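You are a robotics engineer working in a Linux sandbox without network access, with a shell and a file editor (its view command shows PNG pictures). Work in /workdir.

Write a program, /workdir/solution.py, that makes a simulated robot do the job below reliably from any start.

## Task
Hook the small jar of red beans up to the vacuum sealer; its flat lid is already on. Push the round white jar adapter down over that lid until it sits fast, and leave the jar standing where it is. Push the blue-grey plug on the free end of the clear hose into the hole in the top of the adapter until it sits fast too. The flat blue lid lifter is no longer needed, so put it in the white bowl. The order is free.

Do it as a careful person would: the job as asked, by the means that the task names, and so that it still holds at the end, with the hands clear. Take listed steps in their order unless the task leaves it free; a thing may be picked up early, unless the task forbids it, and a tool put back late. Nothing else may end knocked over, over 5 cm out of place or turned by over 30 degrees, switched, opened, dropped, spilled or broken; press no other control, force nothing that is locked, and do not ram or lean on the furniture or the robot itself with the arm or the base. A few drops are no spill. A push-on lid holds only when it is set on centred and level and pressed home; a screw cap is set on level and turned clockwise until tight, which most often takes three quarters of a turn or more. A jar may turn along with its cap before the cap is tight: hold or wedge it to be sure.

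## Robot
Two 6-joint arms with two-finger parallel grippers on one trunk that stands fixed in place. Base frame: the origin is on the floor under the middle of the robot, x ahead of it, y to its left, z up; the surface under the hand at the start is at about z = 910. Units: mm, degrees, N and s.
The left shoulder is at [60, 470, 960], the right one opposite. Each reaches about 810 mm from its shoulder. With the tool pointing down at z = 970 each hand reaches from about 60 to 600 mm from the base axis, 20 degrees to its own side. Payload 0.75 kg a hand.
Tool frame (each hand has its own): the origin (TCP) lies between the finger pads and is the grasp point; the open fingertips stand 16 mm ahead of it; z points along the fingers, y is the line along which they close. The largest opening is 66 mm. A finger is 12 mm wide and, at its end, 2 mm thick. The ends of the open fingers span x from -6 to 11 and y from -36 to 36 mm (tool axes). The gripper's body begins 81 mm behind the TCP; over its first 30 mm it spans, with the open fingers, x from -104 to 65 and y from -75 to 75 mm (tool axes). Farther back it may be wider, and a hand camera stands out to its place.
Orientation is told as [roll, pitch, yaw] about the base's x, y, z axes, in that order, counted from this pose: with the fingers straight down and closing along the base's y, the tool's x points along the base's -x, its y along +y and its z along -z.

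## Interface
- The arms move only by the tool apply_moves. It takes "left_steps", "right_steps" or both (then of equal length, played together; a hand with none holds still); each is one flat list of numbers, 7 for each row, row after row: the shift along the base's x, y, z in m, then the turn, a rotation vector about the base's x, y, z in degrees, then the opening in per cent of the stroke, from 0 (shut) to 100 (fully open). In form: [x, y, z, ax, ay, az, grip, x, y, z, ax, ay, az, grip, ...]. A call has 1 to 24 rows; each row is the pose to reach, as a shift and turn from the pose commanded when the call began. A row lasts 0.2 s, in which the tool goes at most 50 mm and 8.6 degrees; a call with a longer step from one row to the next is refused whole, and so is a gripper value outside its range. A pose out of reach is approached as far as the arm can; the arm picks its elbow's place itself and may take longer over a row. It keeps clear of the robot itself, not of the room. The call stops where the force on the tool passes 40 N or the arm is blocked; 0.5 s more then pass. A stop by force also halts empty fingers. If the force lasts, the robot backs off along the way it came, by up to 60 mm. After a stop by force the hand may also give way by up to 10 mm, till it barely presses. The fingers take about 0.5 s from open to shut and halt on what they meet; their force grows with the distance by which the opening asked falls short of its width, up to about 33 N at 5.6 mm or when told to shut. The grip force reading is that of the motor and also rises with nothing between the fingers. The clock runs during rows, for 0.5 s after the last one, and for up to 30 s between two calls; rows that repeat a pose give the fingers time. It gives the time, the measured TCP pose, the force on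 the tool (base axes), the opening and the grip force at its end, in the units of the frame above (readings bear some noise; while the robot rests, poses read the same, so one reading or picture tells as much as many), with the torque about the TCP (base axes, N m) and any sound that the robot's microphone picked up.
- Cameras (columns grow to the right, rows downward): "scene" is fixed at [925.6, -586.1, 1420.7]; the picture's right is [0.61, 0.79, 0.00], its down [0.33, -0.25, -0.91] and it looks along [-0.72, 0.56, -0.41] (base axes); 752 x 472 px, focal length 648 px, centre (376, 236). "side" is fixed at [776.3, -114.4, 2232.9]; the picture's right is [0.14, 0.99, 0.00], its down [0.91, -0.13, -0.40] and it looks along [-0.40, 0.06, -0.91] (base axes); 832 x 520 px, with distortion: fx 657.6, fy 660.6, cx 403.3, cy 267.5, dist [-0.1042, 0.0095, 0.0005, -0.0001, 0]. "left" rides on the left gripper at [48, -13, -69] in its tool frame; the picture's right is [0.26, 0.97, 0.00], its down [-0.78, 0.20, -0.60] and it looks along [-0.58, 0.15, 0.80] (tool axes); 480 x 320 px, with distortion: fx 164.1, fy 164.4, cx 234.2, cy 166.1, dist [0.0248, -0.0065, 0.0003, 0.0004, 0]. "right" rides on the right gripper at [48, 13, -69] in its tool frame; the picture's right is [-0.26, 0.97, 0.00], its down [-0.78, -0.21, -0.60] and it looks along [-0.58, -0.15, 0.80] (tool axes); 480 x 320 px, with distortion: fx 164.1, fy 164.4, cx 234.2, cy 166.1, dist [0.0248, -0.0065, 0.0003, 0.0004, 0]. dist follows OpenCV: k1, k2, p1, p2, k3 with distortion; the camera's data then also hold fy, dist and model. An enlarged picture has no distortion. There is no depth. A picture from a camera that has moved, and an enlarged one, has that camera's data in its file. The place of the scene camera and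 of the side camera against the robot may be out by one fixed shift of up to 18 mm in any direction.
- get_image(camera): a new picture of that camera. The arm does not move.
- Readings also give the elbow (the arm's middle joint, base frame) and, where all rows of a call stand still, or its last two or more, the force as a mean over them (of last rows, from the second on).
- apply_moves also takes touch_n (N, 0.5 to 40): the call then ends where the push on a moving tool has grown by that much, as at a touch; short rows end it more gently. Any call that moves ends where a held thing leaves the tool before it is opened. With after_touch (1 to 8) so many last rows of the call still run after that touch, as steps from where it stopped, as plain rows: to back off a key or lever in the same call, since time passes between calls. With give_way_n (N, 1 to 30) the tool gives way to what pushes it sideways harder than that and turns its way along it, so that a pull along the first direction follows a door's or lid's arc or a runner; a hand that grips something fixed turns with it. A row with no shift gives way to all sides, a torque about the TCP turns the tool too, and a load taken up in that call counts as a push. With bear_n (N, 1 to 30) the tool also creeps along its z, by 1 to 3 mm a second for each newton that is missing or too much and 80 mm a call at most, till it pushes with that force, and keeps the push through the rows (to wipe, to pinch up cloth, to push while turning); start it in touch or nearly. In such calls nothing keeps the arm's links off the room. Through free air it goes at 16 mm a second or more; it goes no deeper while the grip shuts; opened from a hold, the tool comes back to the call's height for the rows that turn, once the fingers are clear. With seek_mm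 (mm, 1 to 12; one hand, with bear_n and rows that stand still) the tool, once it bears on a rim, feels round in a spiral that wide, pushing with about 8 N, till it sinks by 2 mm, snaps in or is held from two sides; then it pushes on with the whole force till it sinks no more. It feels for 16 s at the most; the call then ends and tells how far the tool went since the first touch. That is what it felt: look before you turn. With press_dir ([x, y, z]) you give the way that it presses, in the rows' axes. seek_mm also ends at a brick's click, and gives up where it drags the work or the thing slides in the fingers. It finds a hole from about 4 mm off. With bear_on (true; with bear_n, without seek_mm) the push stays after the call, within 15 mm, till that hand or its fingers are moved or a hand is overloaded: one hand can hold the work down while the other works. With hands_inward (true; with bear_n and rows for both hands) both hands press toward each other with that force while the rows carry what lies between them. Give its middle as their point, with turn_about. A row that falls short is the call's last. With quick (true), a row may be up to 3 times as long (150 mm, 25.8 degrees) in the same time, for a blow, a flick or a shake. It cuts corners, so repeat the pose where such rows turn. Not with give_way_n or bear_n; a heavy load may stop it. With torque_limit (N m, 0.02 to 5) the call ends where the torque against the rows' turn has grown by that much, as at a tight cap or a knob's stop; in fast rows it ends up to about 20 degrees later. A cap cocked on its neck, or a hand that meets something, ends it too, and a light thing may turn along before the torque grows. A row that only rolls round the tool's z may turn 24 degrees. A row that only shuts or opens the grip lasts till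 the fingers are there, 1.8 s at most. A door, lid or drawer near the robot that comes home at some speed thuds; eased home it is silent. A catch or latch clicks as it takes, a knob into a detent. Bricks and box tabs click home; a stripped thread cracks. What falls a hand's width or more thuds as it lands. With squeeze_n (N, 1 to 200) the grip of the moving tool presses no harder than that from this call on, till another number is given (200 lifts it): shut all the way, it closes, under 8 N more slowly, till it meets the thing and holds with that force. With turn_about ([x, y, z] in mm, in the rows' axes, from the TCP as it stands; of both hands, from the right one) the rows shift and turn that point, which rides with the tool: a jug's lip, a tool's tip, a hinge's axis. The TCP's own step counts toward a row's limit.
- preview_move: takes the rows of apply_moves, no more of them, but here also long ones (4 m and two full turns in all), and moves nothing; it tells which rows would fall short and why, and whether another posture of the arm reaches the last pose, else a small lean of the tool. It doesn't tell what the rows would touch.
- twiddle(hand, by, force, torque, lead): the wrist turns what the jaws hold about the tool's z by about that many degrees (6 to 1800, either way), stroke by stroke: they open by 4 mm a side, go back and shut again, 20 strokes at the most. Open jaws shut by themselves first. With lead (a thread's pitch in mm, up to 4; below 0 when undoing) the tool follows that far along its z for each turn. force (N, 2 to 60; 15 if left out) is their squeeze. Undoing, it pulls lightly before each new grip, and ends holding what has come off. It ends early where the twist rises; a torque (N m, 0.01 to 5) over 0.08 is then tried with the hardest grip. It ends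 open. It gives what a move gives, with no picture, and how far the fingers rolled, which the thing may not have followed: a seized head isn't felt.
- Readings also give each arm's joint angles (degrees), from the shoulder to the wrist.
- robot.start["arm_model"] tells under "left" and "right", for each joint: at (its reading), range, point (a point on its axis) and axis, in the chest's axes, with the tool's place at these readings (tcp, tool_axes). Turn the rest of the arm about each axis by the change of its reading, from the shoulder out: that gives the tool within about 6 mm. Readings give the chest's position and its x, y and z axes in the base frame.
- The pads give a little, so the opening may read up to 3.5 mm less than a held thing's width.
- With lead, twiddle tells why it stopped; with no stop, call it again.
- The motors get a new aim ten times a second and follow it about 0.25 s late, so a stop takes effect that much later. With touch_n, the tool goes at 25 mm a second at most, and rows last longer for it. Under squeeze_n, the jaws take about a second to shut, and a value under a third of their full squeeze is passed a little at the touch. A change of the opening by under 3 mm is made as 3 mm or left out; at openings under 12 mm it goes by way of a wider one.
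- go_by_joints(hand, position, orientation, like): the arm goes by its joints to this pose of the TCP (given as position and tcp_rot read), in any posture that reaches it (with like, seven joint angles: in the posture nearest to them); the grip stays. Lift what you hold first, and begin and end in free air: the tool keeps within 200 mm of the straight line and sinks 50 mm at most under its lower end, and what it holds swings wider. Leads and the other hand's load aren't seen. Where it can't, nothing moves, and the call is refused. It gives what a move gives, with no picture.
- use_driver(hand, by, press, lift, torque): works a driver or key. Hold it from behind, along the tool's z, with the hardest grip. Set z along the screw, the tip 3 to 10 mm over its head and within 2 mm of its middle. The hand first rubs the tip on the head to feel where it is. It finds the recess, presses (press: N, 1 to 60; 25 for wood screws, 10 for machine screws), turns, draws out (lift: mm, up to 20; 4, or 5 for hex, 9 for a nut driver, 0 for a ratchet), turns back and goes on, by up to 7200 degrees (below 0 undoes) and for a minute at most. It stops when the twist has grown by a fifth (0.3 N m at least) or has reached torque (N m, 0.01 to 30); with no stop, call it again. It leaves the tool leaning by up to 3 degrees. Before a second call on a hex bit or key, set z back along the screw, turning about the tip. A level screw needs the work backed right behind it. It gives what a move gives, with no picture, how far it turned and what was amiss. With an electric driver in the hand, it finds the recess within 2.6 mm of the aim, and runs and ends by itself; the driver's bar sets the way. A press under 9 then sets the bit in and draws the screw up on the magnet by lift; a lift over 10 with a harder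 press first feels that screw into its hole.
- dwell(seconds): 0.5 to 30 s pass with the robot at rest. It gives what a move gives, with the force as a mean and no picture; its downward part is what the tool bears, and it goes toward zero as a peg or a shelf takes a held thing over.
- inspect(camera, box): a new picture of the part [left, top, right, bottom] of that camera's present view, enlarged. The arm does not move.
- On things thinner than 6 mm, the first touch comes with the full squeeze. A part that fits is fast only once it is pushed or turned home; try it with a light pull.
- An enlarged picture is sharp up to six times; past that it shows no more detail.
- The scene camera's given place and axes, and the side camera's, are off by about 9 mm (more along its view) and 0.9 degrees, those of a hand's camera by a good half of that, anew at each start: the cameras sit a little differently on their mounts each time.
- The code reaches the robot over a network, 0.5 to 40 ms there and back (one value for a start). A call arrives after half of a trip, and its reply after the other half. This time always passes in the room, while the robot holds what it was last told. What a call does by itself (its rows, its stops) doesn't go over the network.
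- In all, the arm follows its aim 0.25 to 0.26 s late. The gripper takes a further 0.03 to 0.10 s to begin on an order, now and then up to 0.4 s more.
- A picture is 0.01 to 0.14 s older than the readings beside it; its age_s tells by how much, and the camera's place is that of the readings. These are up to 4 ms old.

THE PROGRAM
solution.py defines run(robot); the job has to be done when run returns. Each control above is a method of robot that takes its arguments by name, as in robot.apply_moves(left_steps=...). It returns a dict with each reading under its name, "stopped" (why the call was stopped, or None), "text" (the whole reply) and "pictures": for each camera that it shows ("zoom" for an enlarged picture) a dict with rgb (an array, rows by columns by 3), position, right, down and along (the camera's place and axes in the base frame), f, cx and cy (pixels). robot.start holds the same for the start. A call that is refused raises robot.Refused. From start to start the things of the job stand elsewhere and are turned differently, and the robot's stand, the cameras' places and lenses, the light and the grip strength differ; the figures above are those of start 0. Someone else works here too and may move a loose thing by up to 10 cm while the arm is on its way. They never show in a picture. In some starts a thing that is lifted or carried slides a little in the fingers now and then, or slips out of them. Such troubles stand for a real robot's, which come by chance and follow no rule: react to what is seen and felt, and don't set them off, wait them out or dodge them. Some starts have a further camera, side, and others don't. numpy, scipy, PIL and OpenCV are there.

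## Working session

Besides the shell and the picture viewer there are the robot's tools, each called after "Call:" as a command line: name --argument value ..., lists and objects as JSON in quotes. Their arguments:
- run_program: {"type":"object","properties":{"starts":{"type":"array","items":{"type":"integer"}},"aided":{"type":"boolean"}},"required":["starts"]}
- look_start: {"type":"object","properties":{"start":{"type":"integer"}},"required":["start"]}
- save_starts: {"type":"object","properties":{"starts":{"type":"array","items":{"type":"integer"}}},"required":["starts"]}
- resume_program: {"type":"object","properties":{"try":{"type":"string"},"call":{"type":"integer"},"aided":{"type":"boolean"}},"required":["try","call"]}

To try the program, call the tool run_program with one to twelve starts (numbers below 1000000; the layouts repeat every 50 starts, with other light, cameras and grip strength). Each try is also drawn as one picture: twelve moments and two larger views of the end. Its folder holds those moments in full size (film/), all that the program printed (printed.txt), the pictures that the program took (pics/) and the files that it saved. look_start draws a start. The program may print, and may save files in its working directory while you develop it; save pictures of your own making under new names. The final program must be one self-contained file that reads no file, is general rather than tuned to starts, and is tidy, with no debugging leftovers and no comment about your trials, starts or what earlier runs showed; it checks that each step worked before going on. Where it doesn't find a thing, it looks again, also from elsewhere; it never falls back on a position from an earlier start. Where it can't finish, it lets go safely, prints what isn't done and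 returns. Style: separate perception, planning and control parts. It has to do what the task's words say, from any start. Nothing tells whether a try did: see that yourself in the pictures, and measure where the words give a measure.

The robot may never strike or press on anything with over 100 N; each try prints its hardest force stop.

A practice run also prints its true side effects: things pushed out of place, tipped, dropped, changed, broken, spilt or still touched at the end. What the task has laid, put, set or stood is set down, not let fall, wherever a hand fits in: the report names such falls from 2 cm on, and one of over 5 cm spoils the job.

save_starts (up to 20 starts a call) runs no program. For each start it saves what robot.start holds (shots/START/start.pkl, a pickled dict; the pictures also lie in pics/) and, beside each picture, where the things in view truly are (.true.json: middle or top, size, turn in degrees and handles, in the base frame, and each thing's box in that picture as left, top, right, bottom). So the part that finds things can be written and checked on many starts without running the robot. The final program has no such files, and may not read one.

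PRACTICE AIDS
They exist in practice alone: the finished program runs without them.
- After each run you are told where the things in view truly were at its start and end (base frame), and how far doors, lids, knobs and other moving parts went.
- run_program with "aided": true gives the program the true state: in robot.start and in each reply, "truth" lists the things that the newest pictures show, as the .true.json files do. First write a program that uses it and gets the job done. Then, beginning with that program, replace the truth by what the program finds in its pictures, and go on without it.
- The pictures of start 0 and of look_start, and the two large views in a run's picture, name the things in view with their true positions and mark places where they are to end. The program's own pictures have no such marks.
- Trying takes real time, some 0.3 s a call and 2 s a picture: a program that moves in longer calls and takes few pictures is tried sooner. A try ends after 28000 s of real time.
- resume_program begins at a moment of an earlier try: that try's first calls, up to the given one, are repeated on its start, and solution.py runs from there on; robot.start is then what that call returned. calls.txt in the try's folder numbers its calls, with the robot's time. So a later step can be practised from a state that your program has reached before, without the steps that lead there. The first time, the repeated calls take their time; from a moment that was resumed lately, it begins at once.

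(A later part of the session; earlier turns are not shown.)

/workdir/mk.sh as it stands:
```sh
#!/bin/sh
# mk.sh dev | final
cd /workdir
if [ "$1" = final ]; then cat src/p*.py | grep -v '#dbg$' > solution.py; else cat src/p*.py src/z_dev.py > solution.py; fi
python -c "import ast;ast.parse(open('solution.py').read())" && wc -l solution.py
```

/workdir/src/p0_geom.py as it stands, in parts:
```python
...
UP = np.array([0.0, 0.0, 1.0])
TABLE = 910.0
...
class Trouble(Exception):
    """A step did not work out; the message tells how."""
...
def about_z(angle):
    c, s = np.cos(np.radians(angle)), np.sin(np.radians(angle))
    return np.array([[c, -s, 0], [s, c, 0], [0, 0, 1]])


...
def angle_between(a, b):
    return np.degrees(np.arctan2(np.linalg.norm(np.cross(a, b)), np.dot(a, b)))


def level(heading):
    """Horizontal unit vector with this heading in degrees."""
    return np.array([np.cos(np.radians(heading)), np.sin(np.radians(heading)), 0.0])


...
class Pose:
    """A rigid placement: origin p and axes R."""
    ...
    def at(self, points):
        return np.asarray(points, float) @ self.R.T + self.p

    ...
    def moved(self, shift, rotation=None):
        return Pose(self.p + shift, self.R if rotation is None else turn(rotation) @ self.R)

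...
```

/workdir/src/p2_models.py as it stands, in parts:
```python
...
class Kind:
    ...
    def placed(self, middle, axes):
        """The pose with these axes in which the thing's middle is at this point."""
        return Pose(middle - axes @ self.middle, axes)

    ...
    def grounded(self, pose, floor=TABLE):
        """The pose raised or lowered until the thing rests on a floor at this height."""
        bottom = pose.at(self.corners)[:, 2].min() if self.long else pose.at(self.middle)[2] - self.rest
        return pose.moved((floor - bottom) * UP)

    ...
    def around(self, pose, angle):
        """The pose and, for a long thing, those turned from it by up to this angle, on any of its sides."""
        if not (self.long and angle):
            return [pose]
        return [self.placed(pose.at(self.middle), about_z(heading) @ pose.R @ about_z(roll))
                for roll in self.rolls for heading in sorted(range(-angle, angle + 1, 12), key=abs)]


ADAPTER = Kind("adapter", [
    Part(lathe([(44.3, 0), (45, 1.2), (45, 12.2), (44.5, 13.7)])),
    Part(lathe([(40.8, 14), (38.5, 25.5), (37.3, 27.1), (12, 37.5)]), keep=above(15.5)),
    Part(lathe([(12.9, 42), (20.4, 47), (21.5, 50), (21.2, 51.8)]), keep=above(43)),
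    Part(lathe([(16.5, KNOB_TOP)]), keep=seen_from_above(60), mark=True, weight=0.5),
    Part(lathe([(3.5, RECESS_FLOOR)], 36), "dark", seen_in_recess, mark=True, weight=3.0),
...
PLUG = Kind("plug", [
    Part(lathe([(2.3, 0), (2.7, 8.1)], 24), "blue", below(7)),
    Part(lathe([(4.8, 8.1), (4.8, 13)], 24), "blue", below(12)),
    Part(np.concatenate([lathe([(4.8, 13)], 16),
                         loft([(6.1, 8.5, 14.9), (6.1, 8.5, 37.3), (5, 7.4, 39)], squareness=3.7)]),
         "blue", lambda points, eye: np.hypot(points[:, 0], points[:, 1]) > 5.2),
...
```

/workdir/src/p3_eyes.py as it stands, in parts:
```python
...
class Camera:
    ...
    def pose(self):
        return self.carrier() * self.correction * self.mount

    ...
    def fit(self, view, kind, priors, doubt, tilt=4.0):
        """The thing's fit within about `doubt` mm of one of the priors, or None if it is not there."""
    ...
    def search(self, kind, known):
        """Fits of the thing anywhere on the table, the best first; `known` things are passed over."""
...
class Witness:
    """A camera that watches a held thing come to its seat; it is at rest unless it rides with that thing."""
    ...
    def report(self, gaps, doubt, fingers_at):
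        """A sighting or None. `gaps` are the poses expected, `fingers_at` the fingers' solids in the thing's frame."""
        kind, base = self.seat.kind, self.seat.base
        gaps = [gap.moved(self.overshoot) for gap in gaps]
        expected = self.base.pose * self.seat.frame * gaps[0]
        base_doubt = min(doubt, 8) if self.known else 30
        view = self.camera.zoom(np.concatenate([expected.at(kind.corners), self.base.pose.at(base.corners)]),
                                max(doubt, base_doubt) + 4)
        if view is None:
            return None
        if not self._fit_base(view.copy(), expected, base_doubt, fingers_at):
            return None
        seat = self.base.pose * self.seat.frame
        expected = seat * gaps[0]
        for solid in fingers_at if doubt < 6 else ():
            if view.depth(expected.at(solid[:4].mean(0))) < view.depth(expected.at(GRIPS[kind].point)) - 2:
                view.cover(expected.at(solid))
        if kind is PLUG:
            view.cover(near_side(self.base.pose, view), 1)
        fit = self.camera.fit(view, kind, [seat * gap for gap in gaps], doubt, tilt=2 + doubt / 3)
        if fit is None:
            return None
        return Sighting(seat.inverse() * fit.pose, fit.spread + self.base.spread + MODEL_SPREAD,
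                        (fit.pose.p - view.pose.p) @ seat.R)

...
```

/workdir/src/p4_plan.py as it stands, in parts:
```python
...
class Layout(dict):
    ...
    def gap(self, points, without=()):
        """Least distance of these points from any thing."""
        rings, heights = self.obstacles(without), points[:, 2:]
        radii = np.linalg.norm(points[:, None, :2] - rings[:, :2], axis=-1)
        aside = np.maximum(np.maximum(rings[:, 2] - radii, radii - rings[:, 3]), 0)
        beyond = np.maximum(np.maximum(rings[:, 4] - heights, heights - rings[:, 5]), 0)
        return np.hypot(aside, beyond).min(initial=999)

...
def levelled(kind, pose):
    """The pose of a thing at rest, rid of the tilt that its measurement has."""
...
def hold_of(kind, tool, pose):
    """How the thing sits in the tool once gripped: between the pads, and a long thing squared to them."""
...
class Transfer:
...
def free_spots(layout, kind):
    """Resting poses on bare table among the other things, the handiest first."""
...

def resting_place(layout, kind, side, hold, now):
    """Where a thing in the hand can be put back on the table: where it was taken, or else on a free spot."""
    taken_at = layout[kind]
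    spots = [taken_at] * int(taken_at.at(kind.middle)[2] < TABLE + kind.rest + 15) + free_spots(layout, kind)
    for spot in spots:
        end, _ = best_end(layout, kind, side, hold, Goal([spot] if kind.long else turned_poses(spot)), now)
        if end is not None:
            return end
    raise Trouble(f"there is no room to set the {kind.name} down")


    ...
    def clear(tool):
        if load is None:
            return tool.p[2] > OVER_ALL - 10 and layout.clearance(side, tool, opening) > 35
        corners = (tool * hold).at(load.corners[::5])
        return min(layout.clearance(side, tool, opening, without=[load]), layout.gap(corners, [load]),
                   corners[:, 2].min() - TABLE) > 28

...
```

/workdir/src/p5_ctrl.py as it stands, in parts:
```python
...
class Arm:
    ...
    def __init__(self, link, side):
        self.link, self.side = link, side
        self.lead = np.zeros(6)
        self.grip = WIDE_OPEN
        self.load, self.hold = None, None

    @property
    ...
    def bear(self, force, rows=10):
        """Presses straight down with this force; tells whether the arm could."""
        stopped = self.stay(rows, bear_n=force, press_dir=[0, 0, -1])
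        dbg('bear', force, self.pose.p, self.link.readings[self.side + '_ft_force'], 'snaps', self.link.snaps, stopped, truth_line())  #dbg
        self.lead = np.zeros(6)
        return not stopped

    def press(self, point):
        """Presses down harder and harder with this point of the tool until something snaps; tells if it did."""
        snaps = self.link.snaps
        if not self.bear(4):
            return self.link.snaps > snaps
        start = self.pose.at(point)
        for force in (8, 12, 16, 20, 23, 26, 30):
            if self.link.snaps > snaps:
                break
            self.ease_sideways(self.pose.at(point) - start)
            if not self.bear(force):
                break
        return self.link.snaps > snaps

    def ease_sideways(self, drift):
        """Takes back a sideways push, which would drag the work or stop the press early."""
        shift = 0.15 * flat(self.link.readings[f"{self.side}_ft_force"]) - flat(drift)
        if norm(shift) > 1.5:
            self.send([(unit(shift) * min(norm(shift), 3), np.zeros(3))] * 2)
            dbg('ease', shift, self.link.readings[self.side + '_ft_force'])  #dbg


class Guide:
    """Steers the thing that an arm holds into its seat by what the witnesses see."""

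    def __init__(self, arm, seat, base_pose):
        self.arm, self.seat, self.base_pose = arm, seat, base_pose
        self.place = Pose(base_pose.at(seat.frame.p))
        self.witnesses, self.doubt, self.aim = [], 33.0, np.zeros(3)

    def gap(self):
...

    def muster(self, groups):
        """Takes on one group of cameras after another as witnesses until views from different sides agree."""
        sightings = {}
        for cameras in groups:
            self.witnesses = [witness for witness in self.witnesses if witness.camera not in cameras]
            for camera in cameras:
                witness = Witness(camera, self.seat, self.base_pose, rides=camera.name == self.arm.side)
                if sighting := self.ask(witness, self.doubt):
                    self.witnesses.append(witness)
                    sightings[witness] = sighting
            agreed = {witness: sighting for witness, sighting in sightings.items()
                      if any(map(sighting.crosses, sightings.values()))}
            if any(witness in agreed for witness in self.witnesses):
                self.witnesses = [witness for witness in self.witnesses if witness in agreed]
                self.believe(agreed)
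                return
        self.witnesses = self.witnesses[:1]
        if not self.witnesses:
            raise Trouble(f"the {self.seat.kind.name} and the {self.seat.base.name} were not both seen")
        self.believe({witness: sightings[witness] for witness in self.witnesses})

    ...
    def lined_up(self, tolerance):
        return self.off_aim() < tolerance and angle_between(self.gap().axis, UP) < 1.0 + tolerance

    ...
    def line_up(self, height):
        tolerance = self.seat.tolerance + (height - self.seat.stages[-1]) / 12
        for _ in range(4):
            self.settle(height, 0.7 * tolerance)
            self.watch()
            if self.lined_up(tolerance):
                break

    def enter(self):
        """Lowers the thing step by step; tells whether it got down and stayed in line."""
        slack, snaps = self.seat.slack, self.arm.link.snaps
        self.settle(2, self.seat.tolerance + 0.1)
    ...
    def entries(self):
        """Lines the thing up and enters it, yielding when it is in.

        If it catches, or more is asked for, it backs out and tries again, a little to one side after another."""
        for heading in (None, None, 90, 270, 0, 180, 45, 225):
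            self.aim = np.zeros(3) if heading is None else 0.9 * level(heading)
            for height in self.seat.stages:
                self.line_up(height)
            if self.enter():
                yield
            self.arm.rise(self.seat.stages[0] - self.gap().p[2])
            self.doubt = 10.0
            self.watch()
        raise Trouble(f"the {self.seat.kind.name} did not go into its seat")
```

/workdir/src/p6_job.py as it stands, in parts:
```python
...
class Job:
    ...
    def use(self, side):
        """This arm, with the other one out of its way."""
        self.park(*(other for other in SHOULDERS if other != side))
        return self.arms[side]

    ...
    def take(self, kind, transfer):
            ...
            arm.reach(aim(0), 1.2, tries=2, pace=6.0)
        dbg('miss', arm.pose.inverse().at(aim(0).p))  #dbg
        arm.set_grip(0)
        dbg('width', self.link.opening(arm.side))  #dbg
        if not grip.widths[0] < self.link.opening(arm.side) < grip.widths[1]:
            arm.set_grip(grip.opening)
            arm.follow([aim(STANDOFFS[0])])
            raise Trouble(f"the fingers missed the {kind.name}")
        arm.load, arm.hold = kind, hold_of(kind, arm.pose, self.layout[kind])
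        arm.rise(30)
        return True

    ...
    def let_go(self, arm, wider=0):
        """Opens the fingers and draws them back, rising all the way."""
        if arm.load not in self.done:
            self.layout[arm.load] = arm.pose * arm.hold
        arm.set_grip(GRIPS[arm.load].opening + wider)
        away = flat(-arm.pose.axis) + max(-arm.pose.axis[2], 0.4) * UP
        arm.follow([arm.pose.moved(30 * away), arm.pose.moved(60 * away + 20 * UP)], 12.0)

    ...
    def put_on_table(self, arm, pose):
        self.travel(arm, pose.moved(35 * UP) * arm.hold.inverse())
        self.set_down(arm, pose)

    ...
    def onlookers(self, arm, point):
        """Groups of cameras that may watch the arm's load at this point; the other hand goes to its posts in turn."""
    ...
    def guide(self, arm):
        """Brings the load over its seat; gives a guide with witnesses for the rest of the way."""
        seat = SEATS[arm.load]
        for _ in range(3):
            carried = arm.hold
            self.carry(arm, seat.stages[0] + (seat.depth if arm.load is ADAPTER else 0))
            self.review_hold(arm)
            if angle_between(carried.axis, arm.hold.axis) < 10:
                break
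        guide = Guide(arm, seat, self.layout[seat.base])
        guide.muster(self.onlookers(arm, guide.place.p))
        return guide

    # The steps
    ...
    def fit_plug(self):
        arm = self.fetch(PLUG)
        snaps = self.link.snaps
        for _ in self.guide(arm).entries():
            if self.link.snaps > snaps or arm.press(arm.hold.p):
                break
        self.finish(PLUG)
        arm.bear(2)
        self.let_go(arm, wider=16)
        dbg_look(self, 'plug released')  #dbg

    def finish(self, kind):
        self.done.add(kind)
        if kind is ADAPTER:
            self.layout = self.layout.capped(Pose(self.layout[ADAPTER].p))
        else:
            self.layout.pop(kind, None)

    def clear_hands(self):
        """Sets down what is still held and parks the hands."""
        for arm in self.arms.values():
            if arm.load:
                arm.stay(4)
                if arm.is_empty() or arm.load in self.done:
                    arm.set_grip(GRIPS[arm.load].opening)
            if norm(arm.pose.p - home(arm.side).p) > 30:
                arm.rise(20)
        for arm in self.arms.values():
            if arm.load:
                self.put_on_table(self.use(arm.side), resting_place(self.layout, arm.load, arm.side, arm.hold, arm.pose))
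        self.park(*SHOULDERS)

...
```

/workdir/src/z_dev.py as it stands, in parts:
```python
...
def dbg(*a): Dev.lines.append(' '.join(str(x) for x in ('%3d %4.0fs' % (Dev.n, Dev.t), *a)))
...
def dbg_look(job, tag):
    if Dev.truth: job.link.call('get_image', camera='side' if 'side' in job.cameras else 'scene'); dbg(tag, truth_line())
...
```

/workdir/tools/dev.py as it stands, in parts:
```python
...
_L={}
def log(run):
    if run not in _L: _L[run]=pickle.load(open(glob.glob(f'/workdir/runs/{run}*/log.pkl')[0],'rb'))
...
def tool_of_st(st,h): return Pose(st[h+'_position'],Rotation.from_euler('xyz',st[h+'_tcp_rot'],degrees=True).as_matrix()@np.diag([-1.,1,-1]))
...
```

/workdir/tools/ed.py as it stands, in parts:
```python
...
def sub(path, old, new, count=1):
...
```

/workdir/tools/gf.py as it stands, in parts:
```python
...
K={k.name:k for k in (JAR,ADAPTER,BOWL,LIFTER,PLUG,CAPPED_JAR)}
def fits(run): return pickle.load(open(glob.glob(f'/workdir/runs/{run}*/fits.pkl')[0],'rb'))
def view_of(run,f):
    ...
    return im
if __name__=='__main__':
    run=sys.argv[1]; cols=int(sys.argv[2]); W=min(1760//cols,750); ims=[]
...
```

```bash
cd /workdir && cat > tools/tp.py <<'EOF'
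# tp.py PREFIX... : plug entries and presses
import glob,sys,re
for pre in sys.argv[1:]:
  for d in sorted(glob.glob(f'/workdir/runs/{pre}*/dbg.txt')):
    L=open(d).read().split('\n'); out=[]; on=False; last=''; wit=[]; cur=[]
    for l in L:
        l=re.sub(r' +',' ',l.strip())
        if 'carried plug' in l: on=True
        if 'plug released' in l or 'TROUBLE' in l: on=False
        if not on: continue
        m=re.match(r'\d+ \d+s (right|scene|left|side) \[',l)
        if m: cur.append(m[1][:2])
        if 'GAP' in l: last=re.sub(r'.*GAP (\[.*?\]).*true (\[.*?\]|None) tilt (\S+).*',r'\1 true \2 t\3',l); wit=cur; cur=[]
        m=re.search(r'bear (\d+) \[ ?(\S+) +(\S+) +(\S+) ?\].*snaps (\d)',l)
        if m:
            if m[1]=='4': out.append('\n    '+'+'.join(wit)+' '+last+' |'); z0=float(m[4])
            if m[1]!='2': out.append('%s:%.1f%s'%(m[1],float(m[4])-z0,'S' if m[5]=='2' else ''))
    print(d.split('/')[-2],' '.join(out))
EOF
python tools/tp.py 021 022 023
```

```text
021_start20 
    ri+sc [-0.1 0. -0.7] true [-0.1 0.2 0.8] t1 | 4:0.0 8:-0.5 12:-1.3 16:-2.3 20:-6.7S
021_start28 
    ri+sc [0.3 0.1 0.1] true [ 0.7 -0. -0.2] t0 | 4:0.0 8:-0.3 12:-0.7 16:-2.2 20:-6.6S
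021_start29 
    ri [ 0.3 -0.4 -0.5] true [-0.1 -1.1 0.8] t3 | 4:0.0 8:-0.2 12:-0.4 16:-0.8 20:-1.1 23:-1.6 26:-3.2 30:-6.5 
    ri [-0. 0.5 -0.8] true [-2.1 -0.8 0.8] t5 | 4:0.0 8:-0.1 12:-0.2 16:-0.4 20:-0.6 23:-0.8 26:-1.0 30:-2.4 
    ri [-0.2 1. -0.8] true [-2. -1.2 0.8] t5 | 4:0.0 8:-0.1 12:-0.3 16:-0.5 20:-0.7 23:-1.4 26:-1.6 30:-2.8 
    ri [-0.6 -0.7 -0.6] true [-2. -1.9 0.8] t4 | 4:0.0 8:-0.2 12:-0.5 16:-0.7 20:-1.0 23:-1.1 26:-1.4 30:-2.6 
    ri [ 1. 0.7 -1.1] true [ 0.6 0.8 -0.2] t3 | 4:0.0 8:-0.3 12:-1.4 16:-2.4 20:-3.2 23:-6.8S
021_start30 
    ri+sc [-0.1 -0.2 -0.5] true [ 0.1 -0.3 -0.2] t0 | 4:0.0 8:-0.8 12:-1.6 16:-3.2 20:-7.5S
021_start33 
    ri+sc [-0.3 0.1 -0.4] true [-0.8 -0. -0.2] t1 | 4:0.0 8:-0.8 12:-1.6 16:-2.8 20:-3.8 23:-7.6S
021_start7 
    ri+sc [-0.2 -0. -0.2] true [ 0.1 -0.4 0.8] t1 | 4:0.0 8:-0.7 12:-2.0 16:-3.0 20:-4.4 23:-8.1S
022_start20 
    ri+sc+le [-0. 0.2 -0.1] true [-0.2 0.1 0.8] t1 | 4:0.0 8:-0.5 12:-1.0 16:-2.4 20:-3.1 23:-7.3S
022_start22 
    ri+sc+le [ 0. 0. -0.4] true [ 0.2 -0.3 -0.2] t1 | 4:0.0 8:-0.6 12:-1.5 16:-2.9 20:-4.3 23:-7.7S
022_start29 
    ri+le [-0.1 -0.1 -0.2] true [ 1.3 0.6 -0.2] t5 | 4:0.0 8:-0.8 12:-1.6 16:-3.2 20:-4.2 23:-7.8S
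022_start41 
    ri+sc+le [ 0.2 -0.3 -0.3] true [-0. -0.3 -0.2] t1 | 4:0.0 8:-0.7 12:-2.1 16:-2.9 20:-7.1S
022_start46 
    ri+sc+le [ 0. 0.2 -0. ] true [-0.1 -0. -0.2] t2 | 4:0.0 8:-0.5 12:-1.8 16:-2.7 20:-7.2S
022_start8 
    ri+sc [-0.2 -0.2 -0. ] true [-0. 0.2 0.8] t1 | 4:0.0 8:-0.3 12:-1.4 16:-2.3 20:-6.7S
023_start11 
    ri+sc+le [-0. -0.3 -0. ] true [ 0.2 -0.3 -0.2] t1 | 4:0.0 8:-0.5 12:-1.5 16:-2.5 20:-7.3S
023_start13 
    ri [-0.4 0.7 -1.6] true [0. 1.2 0.8] t3 | 4:0.0 8:0.0 12:-0.3 16:-0.7 20:-1.6 23:-2.2 26:-5.9 30:-16.3 
    ri [-1. 0.9 -1.3] true [-2.4 2.2 0.8] t5 | 4:0.0 8:-0.1 12:-0.2 16:-0.4 20:-0.6 23:-0.7 26:-4.1 30:-4.6 
    ri [ 0.3 -1. -1.2] true [2. 0.9 0.8] t8 | 4:0.0 8:-0.2 12:-0.3 16:-0.6 20:-0.9 23:-1.0 26:-1.1 30:-1.4 
    ri [ 1. 0.2 -1.3] true [2.7 2. 0.8] t8 | 4:0.0 8:-0.1 12:-0.6 16:-0.8 20:-0.6 23:-0.8 26:-3.2 30:-3.5 
    ri [-1.8 0.2 0.5] true [1.2 4. 1.8] t9 | 4:0.0 8:-0.2 12:-0.4 16:-0.6 20:-0.8 23:-1.0 26:-1.4 30:-1.7 
    ri [ 0.4 0.2 -0.5] true [3. 3.6 0.8] t11 | 4:0.0 8:-0.4 12:-0.6 16:-0.8 20:-0.9 23:-1.1 26:-1.2 30:-1.2 
    ri+le [ 0.2 -0.6 -0.5] true [ 0.1 -0.4 0.8] t1 | 4:0.0 8:-1.0 12:-2.2 16:-3.1 20:-4.2 23:-8.0S
023_start16 
    ri+sc+le [-0. -0.1 0.6] true [0.1 0.5 0.8] t2 | 4:0.0 8:-0.6 12:-1.8 16:-2.7 20:-6.6S
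023_start22 
    ri+sc+le [-0.3 -0.1 0.2] true [0.1 0.7 0.8] t1 | 4:0.0 8:-1.2 12:-2.1 16:-3.1 20:-4.3 23:-8.4S
023_start24 
023_start27 
    ri+sc+le [ 0.3 -0.6 -0.4] true [ 1.7 0.4 -0.2] t4 | 4:0.0 8:-0.8 12:-1.4 16:-2.7 20:-7.1S
```

```bash
cd /workdir && cat tools/dev.py | head -40; cat tools/ed.py
```

```text
import glob,pickle,sys,os,json,time
for f in sorted(glob.glob('/workdir/src/p*.py')): exec(compile(open(f).read(),f,'exec'))
def dbg(*a): pass
keep_fit=dbg_pose=dbg_look=dbg
np.set_printoptions(precision=2,suppress=True,linewidth=200)
_L={}
def log(run):
    if run not in _L: _L[run]=pickle.load(open(glob.glob(f'/workdir/runs/{run}*/log.pkl')[0],'rb'))
    return _L[run]
def entry(run,n): return [e for e in log(run) if e['n']==n][0]
def draw(view,items,sc=1.0,text='',crop=None,gain=1):
    im=cv2.resize(view.rgb[...,::-1],None,fx=sc,fy=sc,interpolation=cv2.INTER_CUBIC if sc>=1 else cv2.INTER_AREA)
    if gain!=1: im=(255*(im/255.)**(1/gain)).astype('u1')
    for model,pose,*col in items:
        o=Outline(view,model,pose,spacing=6/sc)
        for p,s in zip(o.pixels,view.shows(o.pixels)):
            q=(p+.5)*sc-.5
            if abs(q).max()<5000: cv2.circle(im,(int(q[0]*16),int(q[1]*16)),12,(col[0] if col else (0,0,255)) if s else (0,200,0),-1,cv2.LINE_AA,4)
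    if crop is not None: im=im[int(crop[1]*sc):int(crop[3]*sc),int(crop[0]*sc):int(crop[2]*sc)].copy()
    cv2.putText(im,text,(3,13),0,0.42,(0,0,0),3); cv2.putText(im,text,(3,13),0,0.42,(0,255,255),1)
    return im
def sheet(ims,cols,name='m'):
    h=max(i.shape[0] for i in ims);w=max(i.shape[1] for i in ims)
    M=np.zeros(((len(ims)+cols-1)//cols*h,cols*w,3),np.uint8)
    for k,i in enumerate(ims): M[k//cols*h:k//cols*h+i.shape[0],k%cols*w:k%cols*w+i.shape[1]]=i
    cv2.imwrite(f'/workdir/view/{name}.png',M)
def tool_of_st(st,h): return Pose(st[h+'_position'],Rotation.from_euler('xyz',st[h+'_tcp_rot'],degrees=True).as_matrix()@np.diag([-1.,1,-1]))
def start_of(i): return pickle.load(open(f'/workdir/shots/{i}/start.pkl','rb'))
def undist(p):
    p=dict(p)
    if 'dist' in p:
        K=np.array([[p['f'],0,p['cx']],[0,p['fy'],p['cy']],[0,0,1]]); K2=K.copy(); K2[1,1]=p['f']
        p['rgb']=cv2.undistort(p['rgb'],K,p['dist'],None,K2)
    return View.of(p)
def truth_of(i):
    T={}
    for f in glob.glob(f'/workdir/shots/{i}/pics/*.true.json'):
        for t in json.load(open(f))['things']:
            if 'centre' in t: T[t['name']]=t
    return T
import os; os.chdir('/workdir')
def sub(path, old, new, count=1):
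    path={'0':'src/p0_geom.py','1':'src/p1_fit.py','2':'src/p2_models.py','3':'src/p3_eyes.py','4':'src/p4_plan.py','5':'src/p5_ctrl.py','6':'src/p6_job.py','z':'src/z_dev.py'}.get(path,path)
    s=open(path).read(); assert old in s, (path, old[:70]); open(path,'w').write(s.replace(old,new,count))
```

```bash
cd /workdir && cat > /tmp/e.py <<'EOF'
exec(open('/workdir/tools/ed.py').read())
sub('2','''        """The pose and, for a long thing, those turned from it by up to this angle, on any of its sides."""
        if not (self.long and angle):
            return [pose]
        return [self.placed(pose.at(self.middle), about_z(heading) @ pose.R @ about_z(roll))
                for roll in self.rolls for heading in sorted(range(-angle, angle + 1, 12), key=abs)]
''','''        """The pose and, for a long thing, those up to this angle from it, on any side and either way round."""
        if not (self.long and angle):
            return [pose]
        return [self.placed(pose.at(self.middle), about_z(way + heading) @ pose.R @ about_z(roll))
                for way in (0, 180) for roll in self.rolls for heading in sorted(range(-angle, angle + 1, 12), key=abs)]
''')
EOF
python /tmp/e.py && cat > tools/tf.py <<'EOF'
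# tf.py PREFIX..: re-fit long things at checks / first standoffs with priors either way round
exec(open('/workdir/tools/gf.py').read().split("if __name__")[0])
import re
class C(Camera):
    def __init__(s): s.on_hand=True
for pre in sys.argv[1:]:
  for d in sorted(glob.glob(f'/workdir/runs/{pre}*/dbg.txt')):
    run=d.split('/')[-2]; F=pickle.load(open(d.replace('dbg.txt','fits.pkl'),'rb')); _L.clear(); _L[run]=pickle.load(open(d.replace('dbg.txt','log.pkl'),'rb')); out=[]
    for l in open(d):
        m=re.match(r' *(\d+) +\d+s (check \w+|standoff 110) (plug|lid lifter)',l)
        if not m: continue
        f=[f for f in F if f['n']==int(m[1])][-1]; k=K[f['kind']]; v=view_of(run,f); p=Pose(*f['pose'])
        q=k.placed(p.at(k.middle)+[8,-8,0],about_z(187)@levelled(k,p).R); chk=m[2][0]=='c'
        t=time.time(); r=C().fit(v,k,k.around(q,24 if chk else 12),45 if chk else 30,8)
        out.append('%s%s %.2f>%s'%(k.name[0],m[2][0],f['support'],r and '%.2f%s'%(r.support,'' if angle_between(r.pose.axis,p.axis)<30 else ' FLIP@%s'%m[1])))
    print(run,' | '.join(out),flush=True)
EOF
(python tools/tf.py 023 021 > /tmp/a.txt &  python tools/tf.py 022 020 > /tmp/b.txt; wait); cat /tmp/a.txt /tmp/b.txt
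```

```text
023_start11 lc 0.95>0.94 | pc 0.98>1.00 | ls 0.97>0.97 | lc 0.91>0.91 | pc 0.98>0.99 | ls 0.96>0.96 | pc 1.00>1.00 | ps 0.99>0.96
023_start13 lc 0.90>0.90 | pc 1.00>1.00 | ls 0.86>0.85 | ps 0.94>0.87 | pc 0.97>0.96 | ps 0.94>0.92 | pc 0.97>0.97 | ps 0.86>0.82 | pc 0.94>0.91 | ps 0.97>0.97
023_start16 lc 0.88>0.88 | pc 0.97>0.98 | ls 0.94>0.94 | lc 0.88>0.88 | pc 1.00>1.00 | ls 0.97>0.97 | ps 0.91>0.89
023_start22 lc 0.92>0.92 | pc 1.00>1.00 | ls 0.89>0.89 | ps 0.96>0.93
023_start24 lc 0.96>0.96 | pc 0.72>0.98 FLIP@46 | ls 0.95>0.95 | pc 0.72>0.96 FLIP@123 | ps 0.65>0.93 FLIP@188
023_start27 lc 0.97>0.97 | pc 1.00>1.00 | ls 0.96>0.96 | lc 0.93>0.94 | pc 0.98>0.98 | ls 0.97>0.97 | ps 0.99>0.97
021_start20 lc 0.93>0.93 | pc 0.97>0.99 | ls 0.89>0.88 | pc 0.99>0.99 | ps 0.97>0.97
021_start28 lc 0.88>0.88 | pc 0.98>0.98 | ls 0.95>0.95 | lc 0.88>0.88 | pc 0.98>0.99 | ls 0.96>0.96 | lc 0.88>0.88 | pc 1.00>1.00 | ls 0.96>0.95 | ps 0.97>0.92 | pc 0.99>0.99 | ps 0.99>0.96
021_start29 lc 0.91>0.91 | pc 0.97>0.99 | ls 0.95>0.95 | ps 0.97>0.90 | pc 0.99>0.99 | ps 0.99>0.96
021_start30 lc 0.91>0.91 | pc 0.56>0.57 | ls 0.94>0.94 | pc 1.00>1.00 | ps 0.98>0.94
021_start33 lc 0.87>0.87 | pc 1.00>1.00 | ls 0.89>0.89 | ps 0.94>0.94 | pc 0.97>0.98 | ps 0.99>0.95
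021_start7 lc 0.89>0.89 | pc 0.98>0.98 | ls 0.97>0.97 | lc 0.90>0.90 | pc 1.00>1.00 | ls 0.98>0.97 | ps 0.96>0.93
022_start20 lc 0.90>0.89 | pc 1.00>0.99 | ls 0.87>0.87 | ps 0.95>0.90
022_start22 lc 0.90>0.90 | pc 1.00>1.00 | ls 0.90>0.89 | lc 0.90>0.89 | pc 1.00>1.00 | ls 0.89>0.89 | pc 1.00>0.99 | ps 0.98>0.95
022_start29 lc 0.88>0.88 | pc 0.95>0.99 | ls 0.96>0.96 | ps 0.97>0.93 | pc 1.00>1.00 | ps 0.95>0.93
022_start41 lc 0.87>0.86 | pc 1.00>1.00 | ls 0.88>0.88 | lc 0.88>0.88 | pc 0.98>0.99 | ls 0.85>0.85 | ps 0.97>0.91
022_start46 lc 0.89>0.89 | pc 1.00>1.00 | ls 0.86>0.86 | ps 1.00>0.94
022_start8 lc 0.90>0.90 | pc 0.97>0.97 | ls 0.89>0.89 | ps 0.98>0.96
020_start1 lc 0.91>0.96 | pc 0.99>0.98 | ls 0.88>0.87 | ps 0.95>0.95
020_start13 lc 0.90>0.92 | pc 1.00>0.98 | ls 0.89>0.86 | ps 0.93>0.91 | pc 0.97>0.98 | ps 0.90>0.93
020_start16 lc 0.92>0.89 | pc 1.00>1.00 | ls 0.90>0.95 | lc 0.91>0.89 | pc 0.97>0.97 | ls 0.89>0.97 | ps 0.89>0.91 | pc 0.98>1.00 | ps 0.90>0.93
020_start17 lc 0.90>0.93 | pc 0.98>0.98 | ls 0.95>0.86 | ps 0.98>0.94 | pc 0.98>0.98 | ps 0.96>0.99
020_start19 lc 0.93>0.88 | pc 0.98>0.99 | ls 0.80>0.77 | ps 0.98>0.99
020_start28 lc 0.90>0.89 | pc 0.97>0.97 | ls 0.88>0.93 | lc 0.91>0.89 | pc 0.98>0.98 | ls 0.92>0.95 | lc 0.91>0.89 | pc 0.99>1.00 | ps 0.97>0.97 | ls 0.86>0.89
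020_start3 lc 0.90>0.97 | pc 1.00>1.00 | ls 0.89>0.94 | ps 0.93>0.92 | pc 1.00>1.00 | ps 0.92>0.92
020_start7 lc 0.93>0.89 | pc 1.00>1.00 | ls 0.90>0.98 | lc 0.92>0.87 | pc 0.99>1.00 | ls 0.94>0.92 | lc 0.58>0.87 | pc 1.00>1.00 | ls 0.61>0.94 | lc 0.57>0.87 | pc 1.00>1.00 | ls 0.57>0.94 | lc 0.69>0.92 | pc 1.00>1.00 | ls 0.71>0.83 | lc 0.61>0.76 | pc 0.98>1.00 | ps 0.94>0.94 | lc 0.73>0.88 | lc 0.60>0.81 | lc 0.55>0.92 | lc 0.59>0.80 | lc 0.66>0.80 FLIP@591 | lc 0.63>0.82 FLIP@616 | lc 0.62>0.77 FLIP@642 | lc 0.60>0.82 | lc 0.57>0.89 | lc 0.61>0.70 | lc 0.66>0.79 FLIP@743 | lc 0.65>0.75 | lc 0.61>0.81 | lc 0.62>0.73 | lc 0.60>0.73 FLIP@846
```

```bash
cd /workdir && cat > /tmp/s.py <<'EOF'
exec(open('/workdir/tools/dev.py').read())
for d in sorted(glob.glob('/workdir/runs/02[0123]*/log.pkl')):
    L=pickle.load(open(d,'rb')); out=[]; z0=None
    for e in L:
        b=e['kw'].get('bear_n')
        if not b or not 14<e['st']['left_opening']<19 and not 10<e['st']['left_opening']<13: continue
        z=tool_of_st(e['st'],'left').at([4,0,14])[2]
        if b==4: z0=z; out.append([])
        elif b in (12,16,20) and out: out[-1].append('%.1f'%(z0-z))
        if 'snap' in e['r']['text'].split('heard')[-1][:12] and 'heard' in e['r']['text'] and out: out[-1].append('S%d'%b)
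    print(d.split('/')[-2],' | '.join(' '.join(o) for o in out))
EOF
python /tmp/s.py
```

```text
020_start1 1.9 2.8 8.0 S20
020_start13 1.6 2.7 6.8 S20
020_start16 1.7 2.5 7.2 S20
020_start17 2.1 3.0 7.2 S20
020_start19 0.7 1.8 6.5 S20
020_start28 1.7 2.5 7.2 S20
020_start3 1.6 2.4 6.4 S20
020_start7 1.7 2.7 3.9 S23
021_start20 1.2 2.1 6.4 S20
021_start28 0.6 1.9 6.2 S20
021_start29 0.3 0.5 0.7 | 0.0 0.1 0.2 | 0.1 0.2 0.3 | 0.3 0.4 0.6 | 1.3 2.2 2.9 S23
021_start30 1.4 2.9 7.1 S20
021_start33 1.4 2.5 3.4 S23
021_start7 1.8 2.7 3.9 S23
022_start20 0.7 2.0 2.6 S23
022_start22 1.2 2.4 3.6 S23
022_start29 1.4 2.9 3.8 S23
022_start41 1.9 2.5 6.7 S20
022_start46 1.5 2.3 6.7 S20
022_start8 1.1 1.8 6.1 S20
023_start11 1.2 2.0 6.7 S20
023_start13 0.2 0.5 1.3 | 0.0 0.1 0.2 | 0.1 0.3 0.4 | 0.4 0.4 0.1 | 0.1 0.2 0.2 | 0.3 0.4 0.3 | 1.9 2.7 3.6 S23
023_start16 1.5 2.2 6.0 S20
023_start22 1.7 2.6 3.5
023_start24 
023_start27 1.2 2.3 6.6 S20
```

```bash
cd /workdir && cat > /tmp/e.py <<'EOF'
exec(open('/workdir/tools/ed.py').read())
sub('3','''                        (fit.pose.p - view.pose.p) @ seat.R)''','''                        (fit.pose.at(kind.middle) - view.pose.p) @ seat.R)''')
sub('5','''    def press(self, point):
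        """Presses down harder and harder with this point of the tool until something snaps; tells if it did."""
''','''    def press(self, point, give=-np.inf):
        """Presses down harder and harder with this point of the tool until something snaps; tells if it did.

        It leaves off if half the force has not made the point sink by `give`."""
''')
sub('5','''            if self.link.snaps > snaps:
                break
            self.ease_sideways(self.pose.at(point) - start)
''','''            drift = self.pose.at(point) - start
            if self.link.snaps > snaps or (force > 16 and -drift[2] < give):
                break
            self.ease_sideways(drift)
''')
sub('5','''        self.load, self.hold = None, None
''','''        self.load, self.hold, self.taken_at = None, None, None
''')
sub('5','''    def __init__(self, arm, seat, base_pose):
        self.arm, self.seat, self.base_pose = arm, seat, base_pose
        self.place = Pose(base_pose.at(seat.frame.p))
        self.witnesses, self.doubt, self.aim = [], 33.0, np.zeros(3)
''','''    def __init__(self, arm, seat, base_pose, onlookers):
        self.arm, self.seat, self.base_pose, self.onlookers = arm, seat, base_pose, onlookers
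        self.place = Pose(base_pose.at(seat.frame.p))
        self.witnesses, self.doubt, self.aim = [], 0.0, np.zeros(3)
''')
sub('5','''    def muster(self, groups):
        """Takes on one group of cameras after another as witnesses until views from different sides agree."""
        sightings = {}
        for cameras in groups:
            self.witnesses = [witness for witness in self.witnesses if witness.camera not in cameras]
            for camera in cameras:
                witness = Witness(camera, self.seat, self.base_pose, rides=camera.name == self.arm.side)
''','''    def muster(self, doubt):
        """Takes on one group of onlookers after another as witnesses until views from different sides agree."""
        self.witnesses, self.doubt, sightings = [], doubt, {}
        for cameras in self.onlookers(self.arm, self.base_pose.at(self.seat.frame.p)):
            self.witnesses = [witness for witness in self.witnesses if witness.camera not in cameras]
            for camera in cameras:
                rides = camera.name == self.arm.side
                witness = Witness(camera, self.seat, self.place.moved(-self.seat.frame.p) if rides else self.base_pose, rides)
''')
sub('5','''            if self.lined_up(tolerance):
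                break

    def enter''','''            if self.lined_up(tolerance):
                break
        if not self.lined_up(tolerance + 6):
            raise Trouble(f"the {self.seat.kind.name} could not be lined up")

    def enter''')
sub('5','''        for heading in (None, None, 90, 270, 0, 180, 45, 225):
            self.aim = np.zeros(3) if heading is None else 0.9 * level(heading)
            for height in self.seat.stages:
                self.line_up(height)
''','''        self.muster(33.0)
        for heading in (None, None, 90, 270, 0, 180, 45, 225):
            self.aim = np.zeros(3) if heading is None else 0.9 * level(heading)
            for height in self.seat.stages:
                self.line_up(height)
                if height == self.seat.stages[0] and len(self.witnesses) < 2:
                    self.muster(15.0)
''')
sub('5','''        raise Trouble(f"the {self.seat.kind.name} did not go into its seat")''','''        raise Trouble(f"the {self.seat.kind.name} did not go into its seat")

    def sees_it_home(self, axes):
        """Whether a witness sees the thing, now let go with these axes, stand in its seat."""
        sightings = (witness.report([Pose(-self.seat.depth * UP, axes)], 10.0, []) for witness in self.witnesses)
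        return any(each and each.pose.p[2] < 0 and angle_between(each.pose.axis, UP) < 15 for each in sightings)''')
sub('6','''        """Brings the load over its seat; gives a guide with witnesses for the rest of the way."""''','''        """Brings the load over its seat; gives a guide for the rest of the way."""''')
sub('6','''seat.stages[0] + (seat.depth if arm.load is ADAPTER else 0))''','''seat.stages[0] + 16)''')
sub('6','''        guide = Guide(arm, seat, self.layout[seat.base])
        guide.muster(self.onlookers(arm, guide.place.p))
        return guide
''','''        return Guide(arm, seat, self.layout[seat.base], self.onlookers)
''')
sub('6','''        snaps = self.link.snaps
        for _ in self.guide(arm).entries():
            if self.link.snaps > snaps or arm.press(arm.hold.p):
                break
        self.finish(PLUG)
        arm.bear(2)
        self.let_go(arm, wider=16)
        dbg_look(self, 'plug released')  #dbg
''','''        snaps, guide = self.link.snaps, self.guide(arm)
        for _ in guide.entries():
            axes = guide.gap().R
            if self.link.snaps > snaps or arm.press(arm.hold.p, give=1.0):
                break
        self.finish(PLUG)
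        arm.bear(2)
        self.let_go(arm, wider=16)
        dbg_look(self, 'plug released')  #dbg
        if not guide.sees_it_home(axes):
            self.done.remove(PLUG)
            raise Trouble("the plug did not stay in the adapter")
''')
sub('6','''        arm.load, arm.hold = kind, hold_of(kind, arm.pose, self.layout[kind])
''','''        arm.load, arm.hold, arm.taken_at = kind, hold_of(kind, arm.pose, self.layout[kind]), arm.pose
''')
sub('6','''                self.put_on_table(self.use(arm.side), resting_place(self.layout, arm.load, arm.side, arm.hold, arm.pose))
''','''                place = resting_place(self.layout, arm.load, arm.side, arm.hold, arm.pose, arm.taken_at)
                self.put_on_table(self.use(arm.side), place)
''')
sub('4','''def resting_place(layout, kind, side, hold, now):
    """Where a thing in the hand can be put back on the table: where it was taken, or else on a free spot."""
    taken_at = layout[kind]
    spots = [taken_at] * int(taken_at.at(kind.middle)[2] < TABLE + kind.rest + 15) + free_spots(layout, kind)
''','''def resting_place(layout, kind, side, hold, now, taken_at):
    """Where a thing in the hand can be put back: as it lay, on a free spot, or from the pose that took it."""
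    lay = layout[kind]
    spots = [lay] * int(lay.at(kind.middle)[2] < TABLE + kind.rest + 15) + free_spots(layout, kind)
''')
sub('4','''    raise Trouble(f"there is no room to set the {kind.name} down")
''','''    held = taken_at.moved(3 * UP) * hold
    return max(held, kind.grounded(held), key=lambda pose: pose.p[2])
''')
EOF
python /tmp/e.py && ./mk.sh dev; grep -n "TROUBLE" -B3 runs/023_start11/dbg.txt | cut -c1-150
```

```text
1937 solution.py
52-120  213s miss [0.2 1.1 0.2]
53-121  214s width 40.3
54-122  216s >> stopped in row 4 (left hand): the held thing left the tool; the commanded pose is now the measured one
55:122  216s TROUBLE the left arm was stopped in row 4 (left hand): the held thing left the tool; the commanded pose is now the measured one
```

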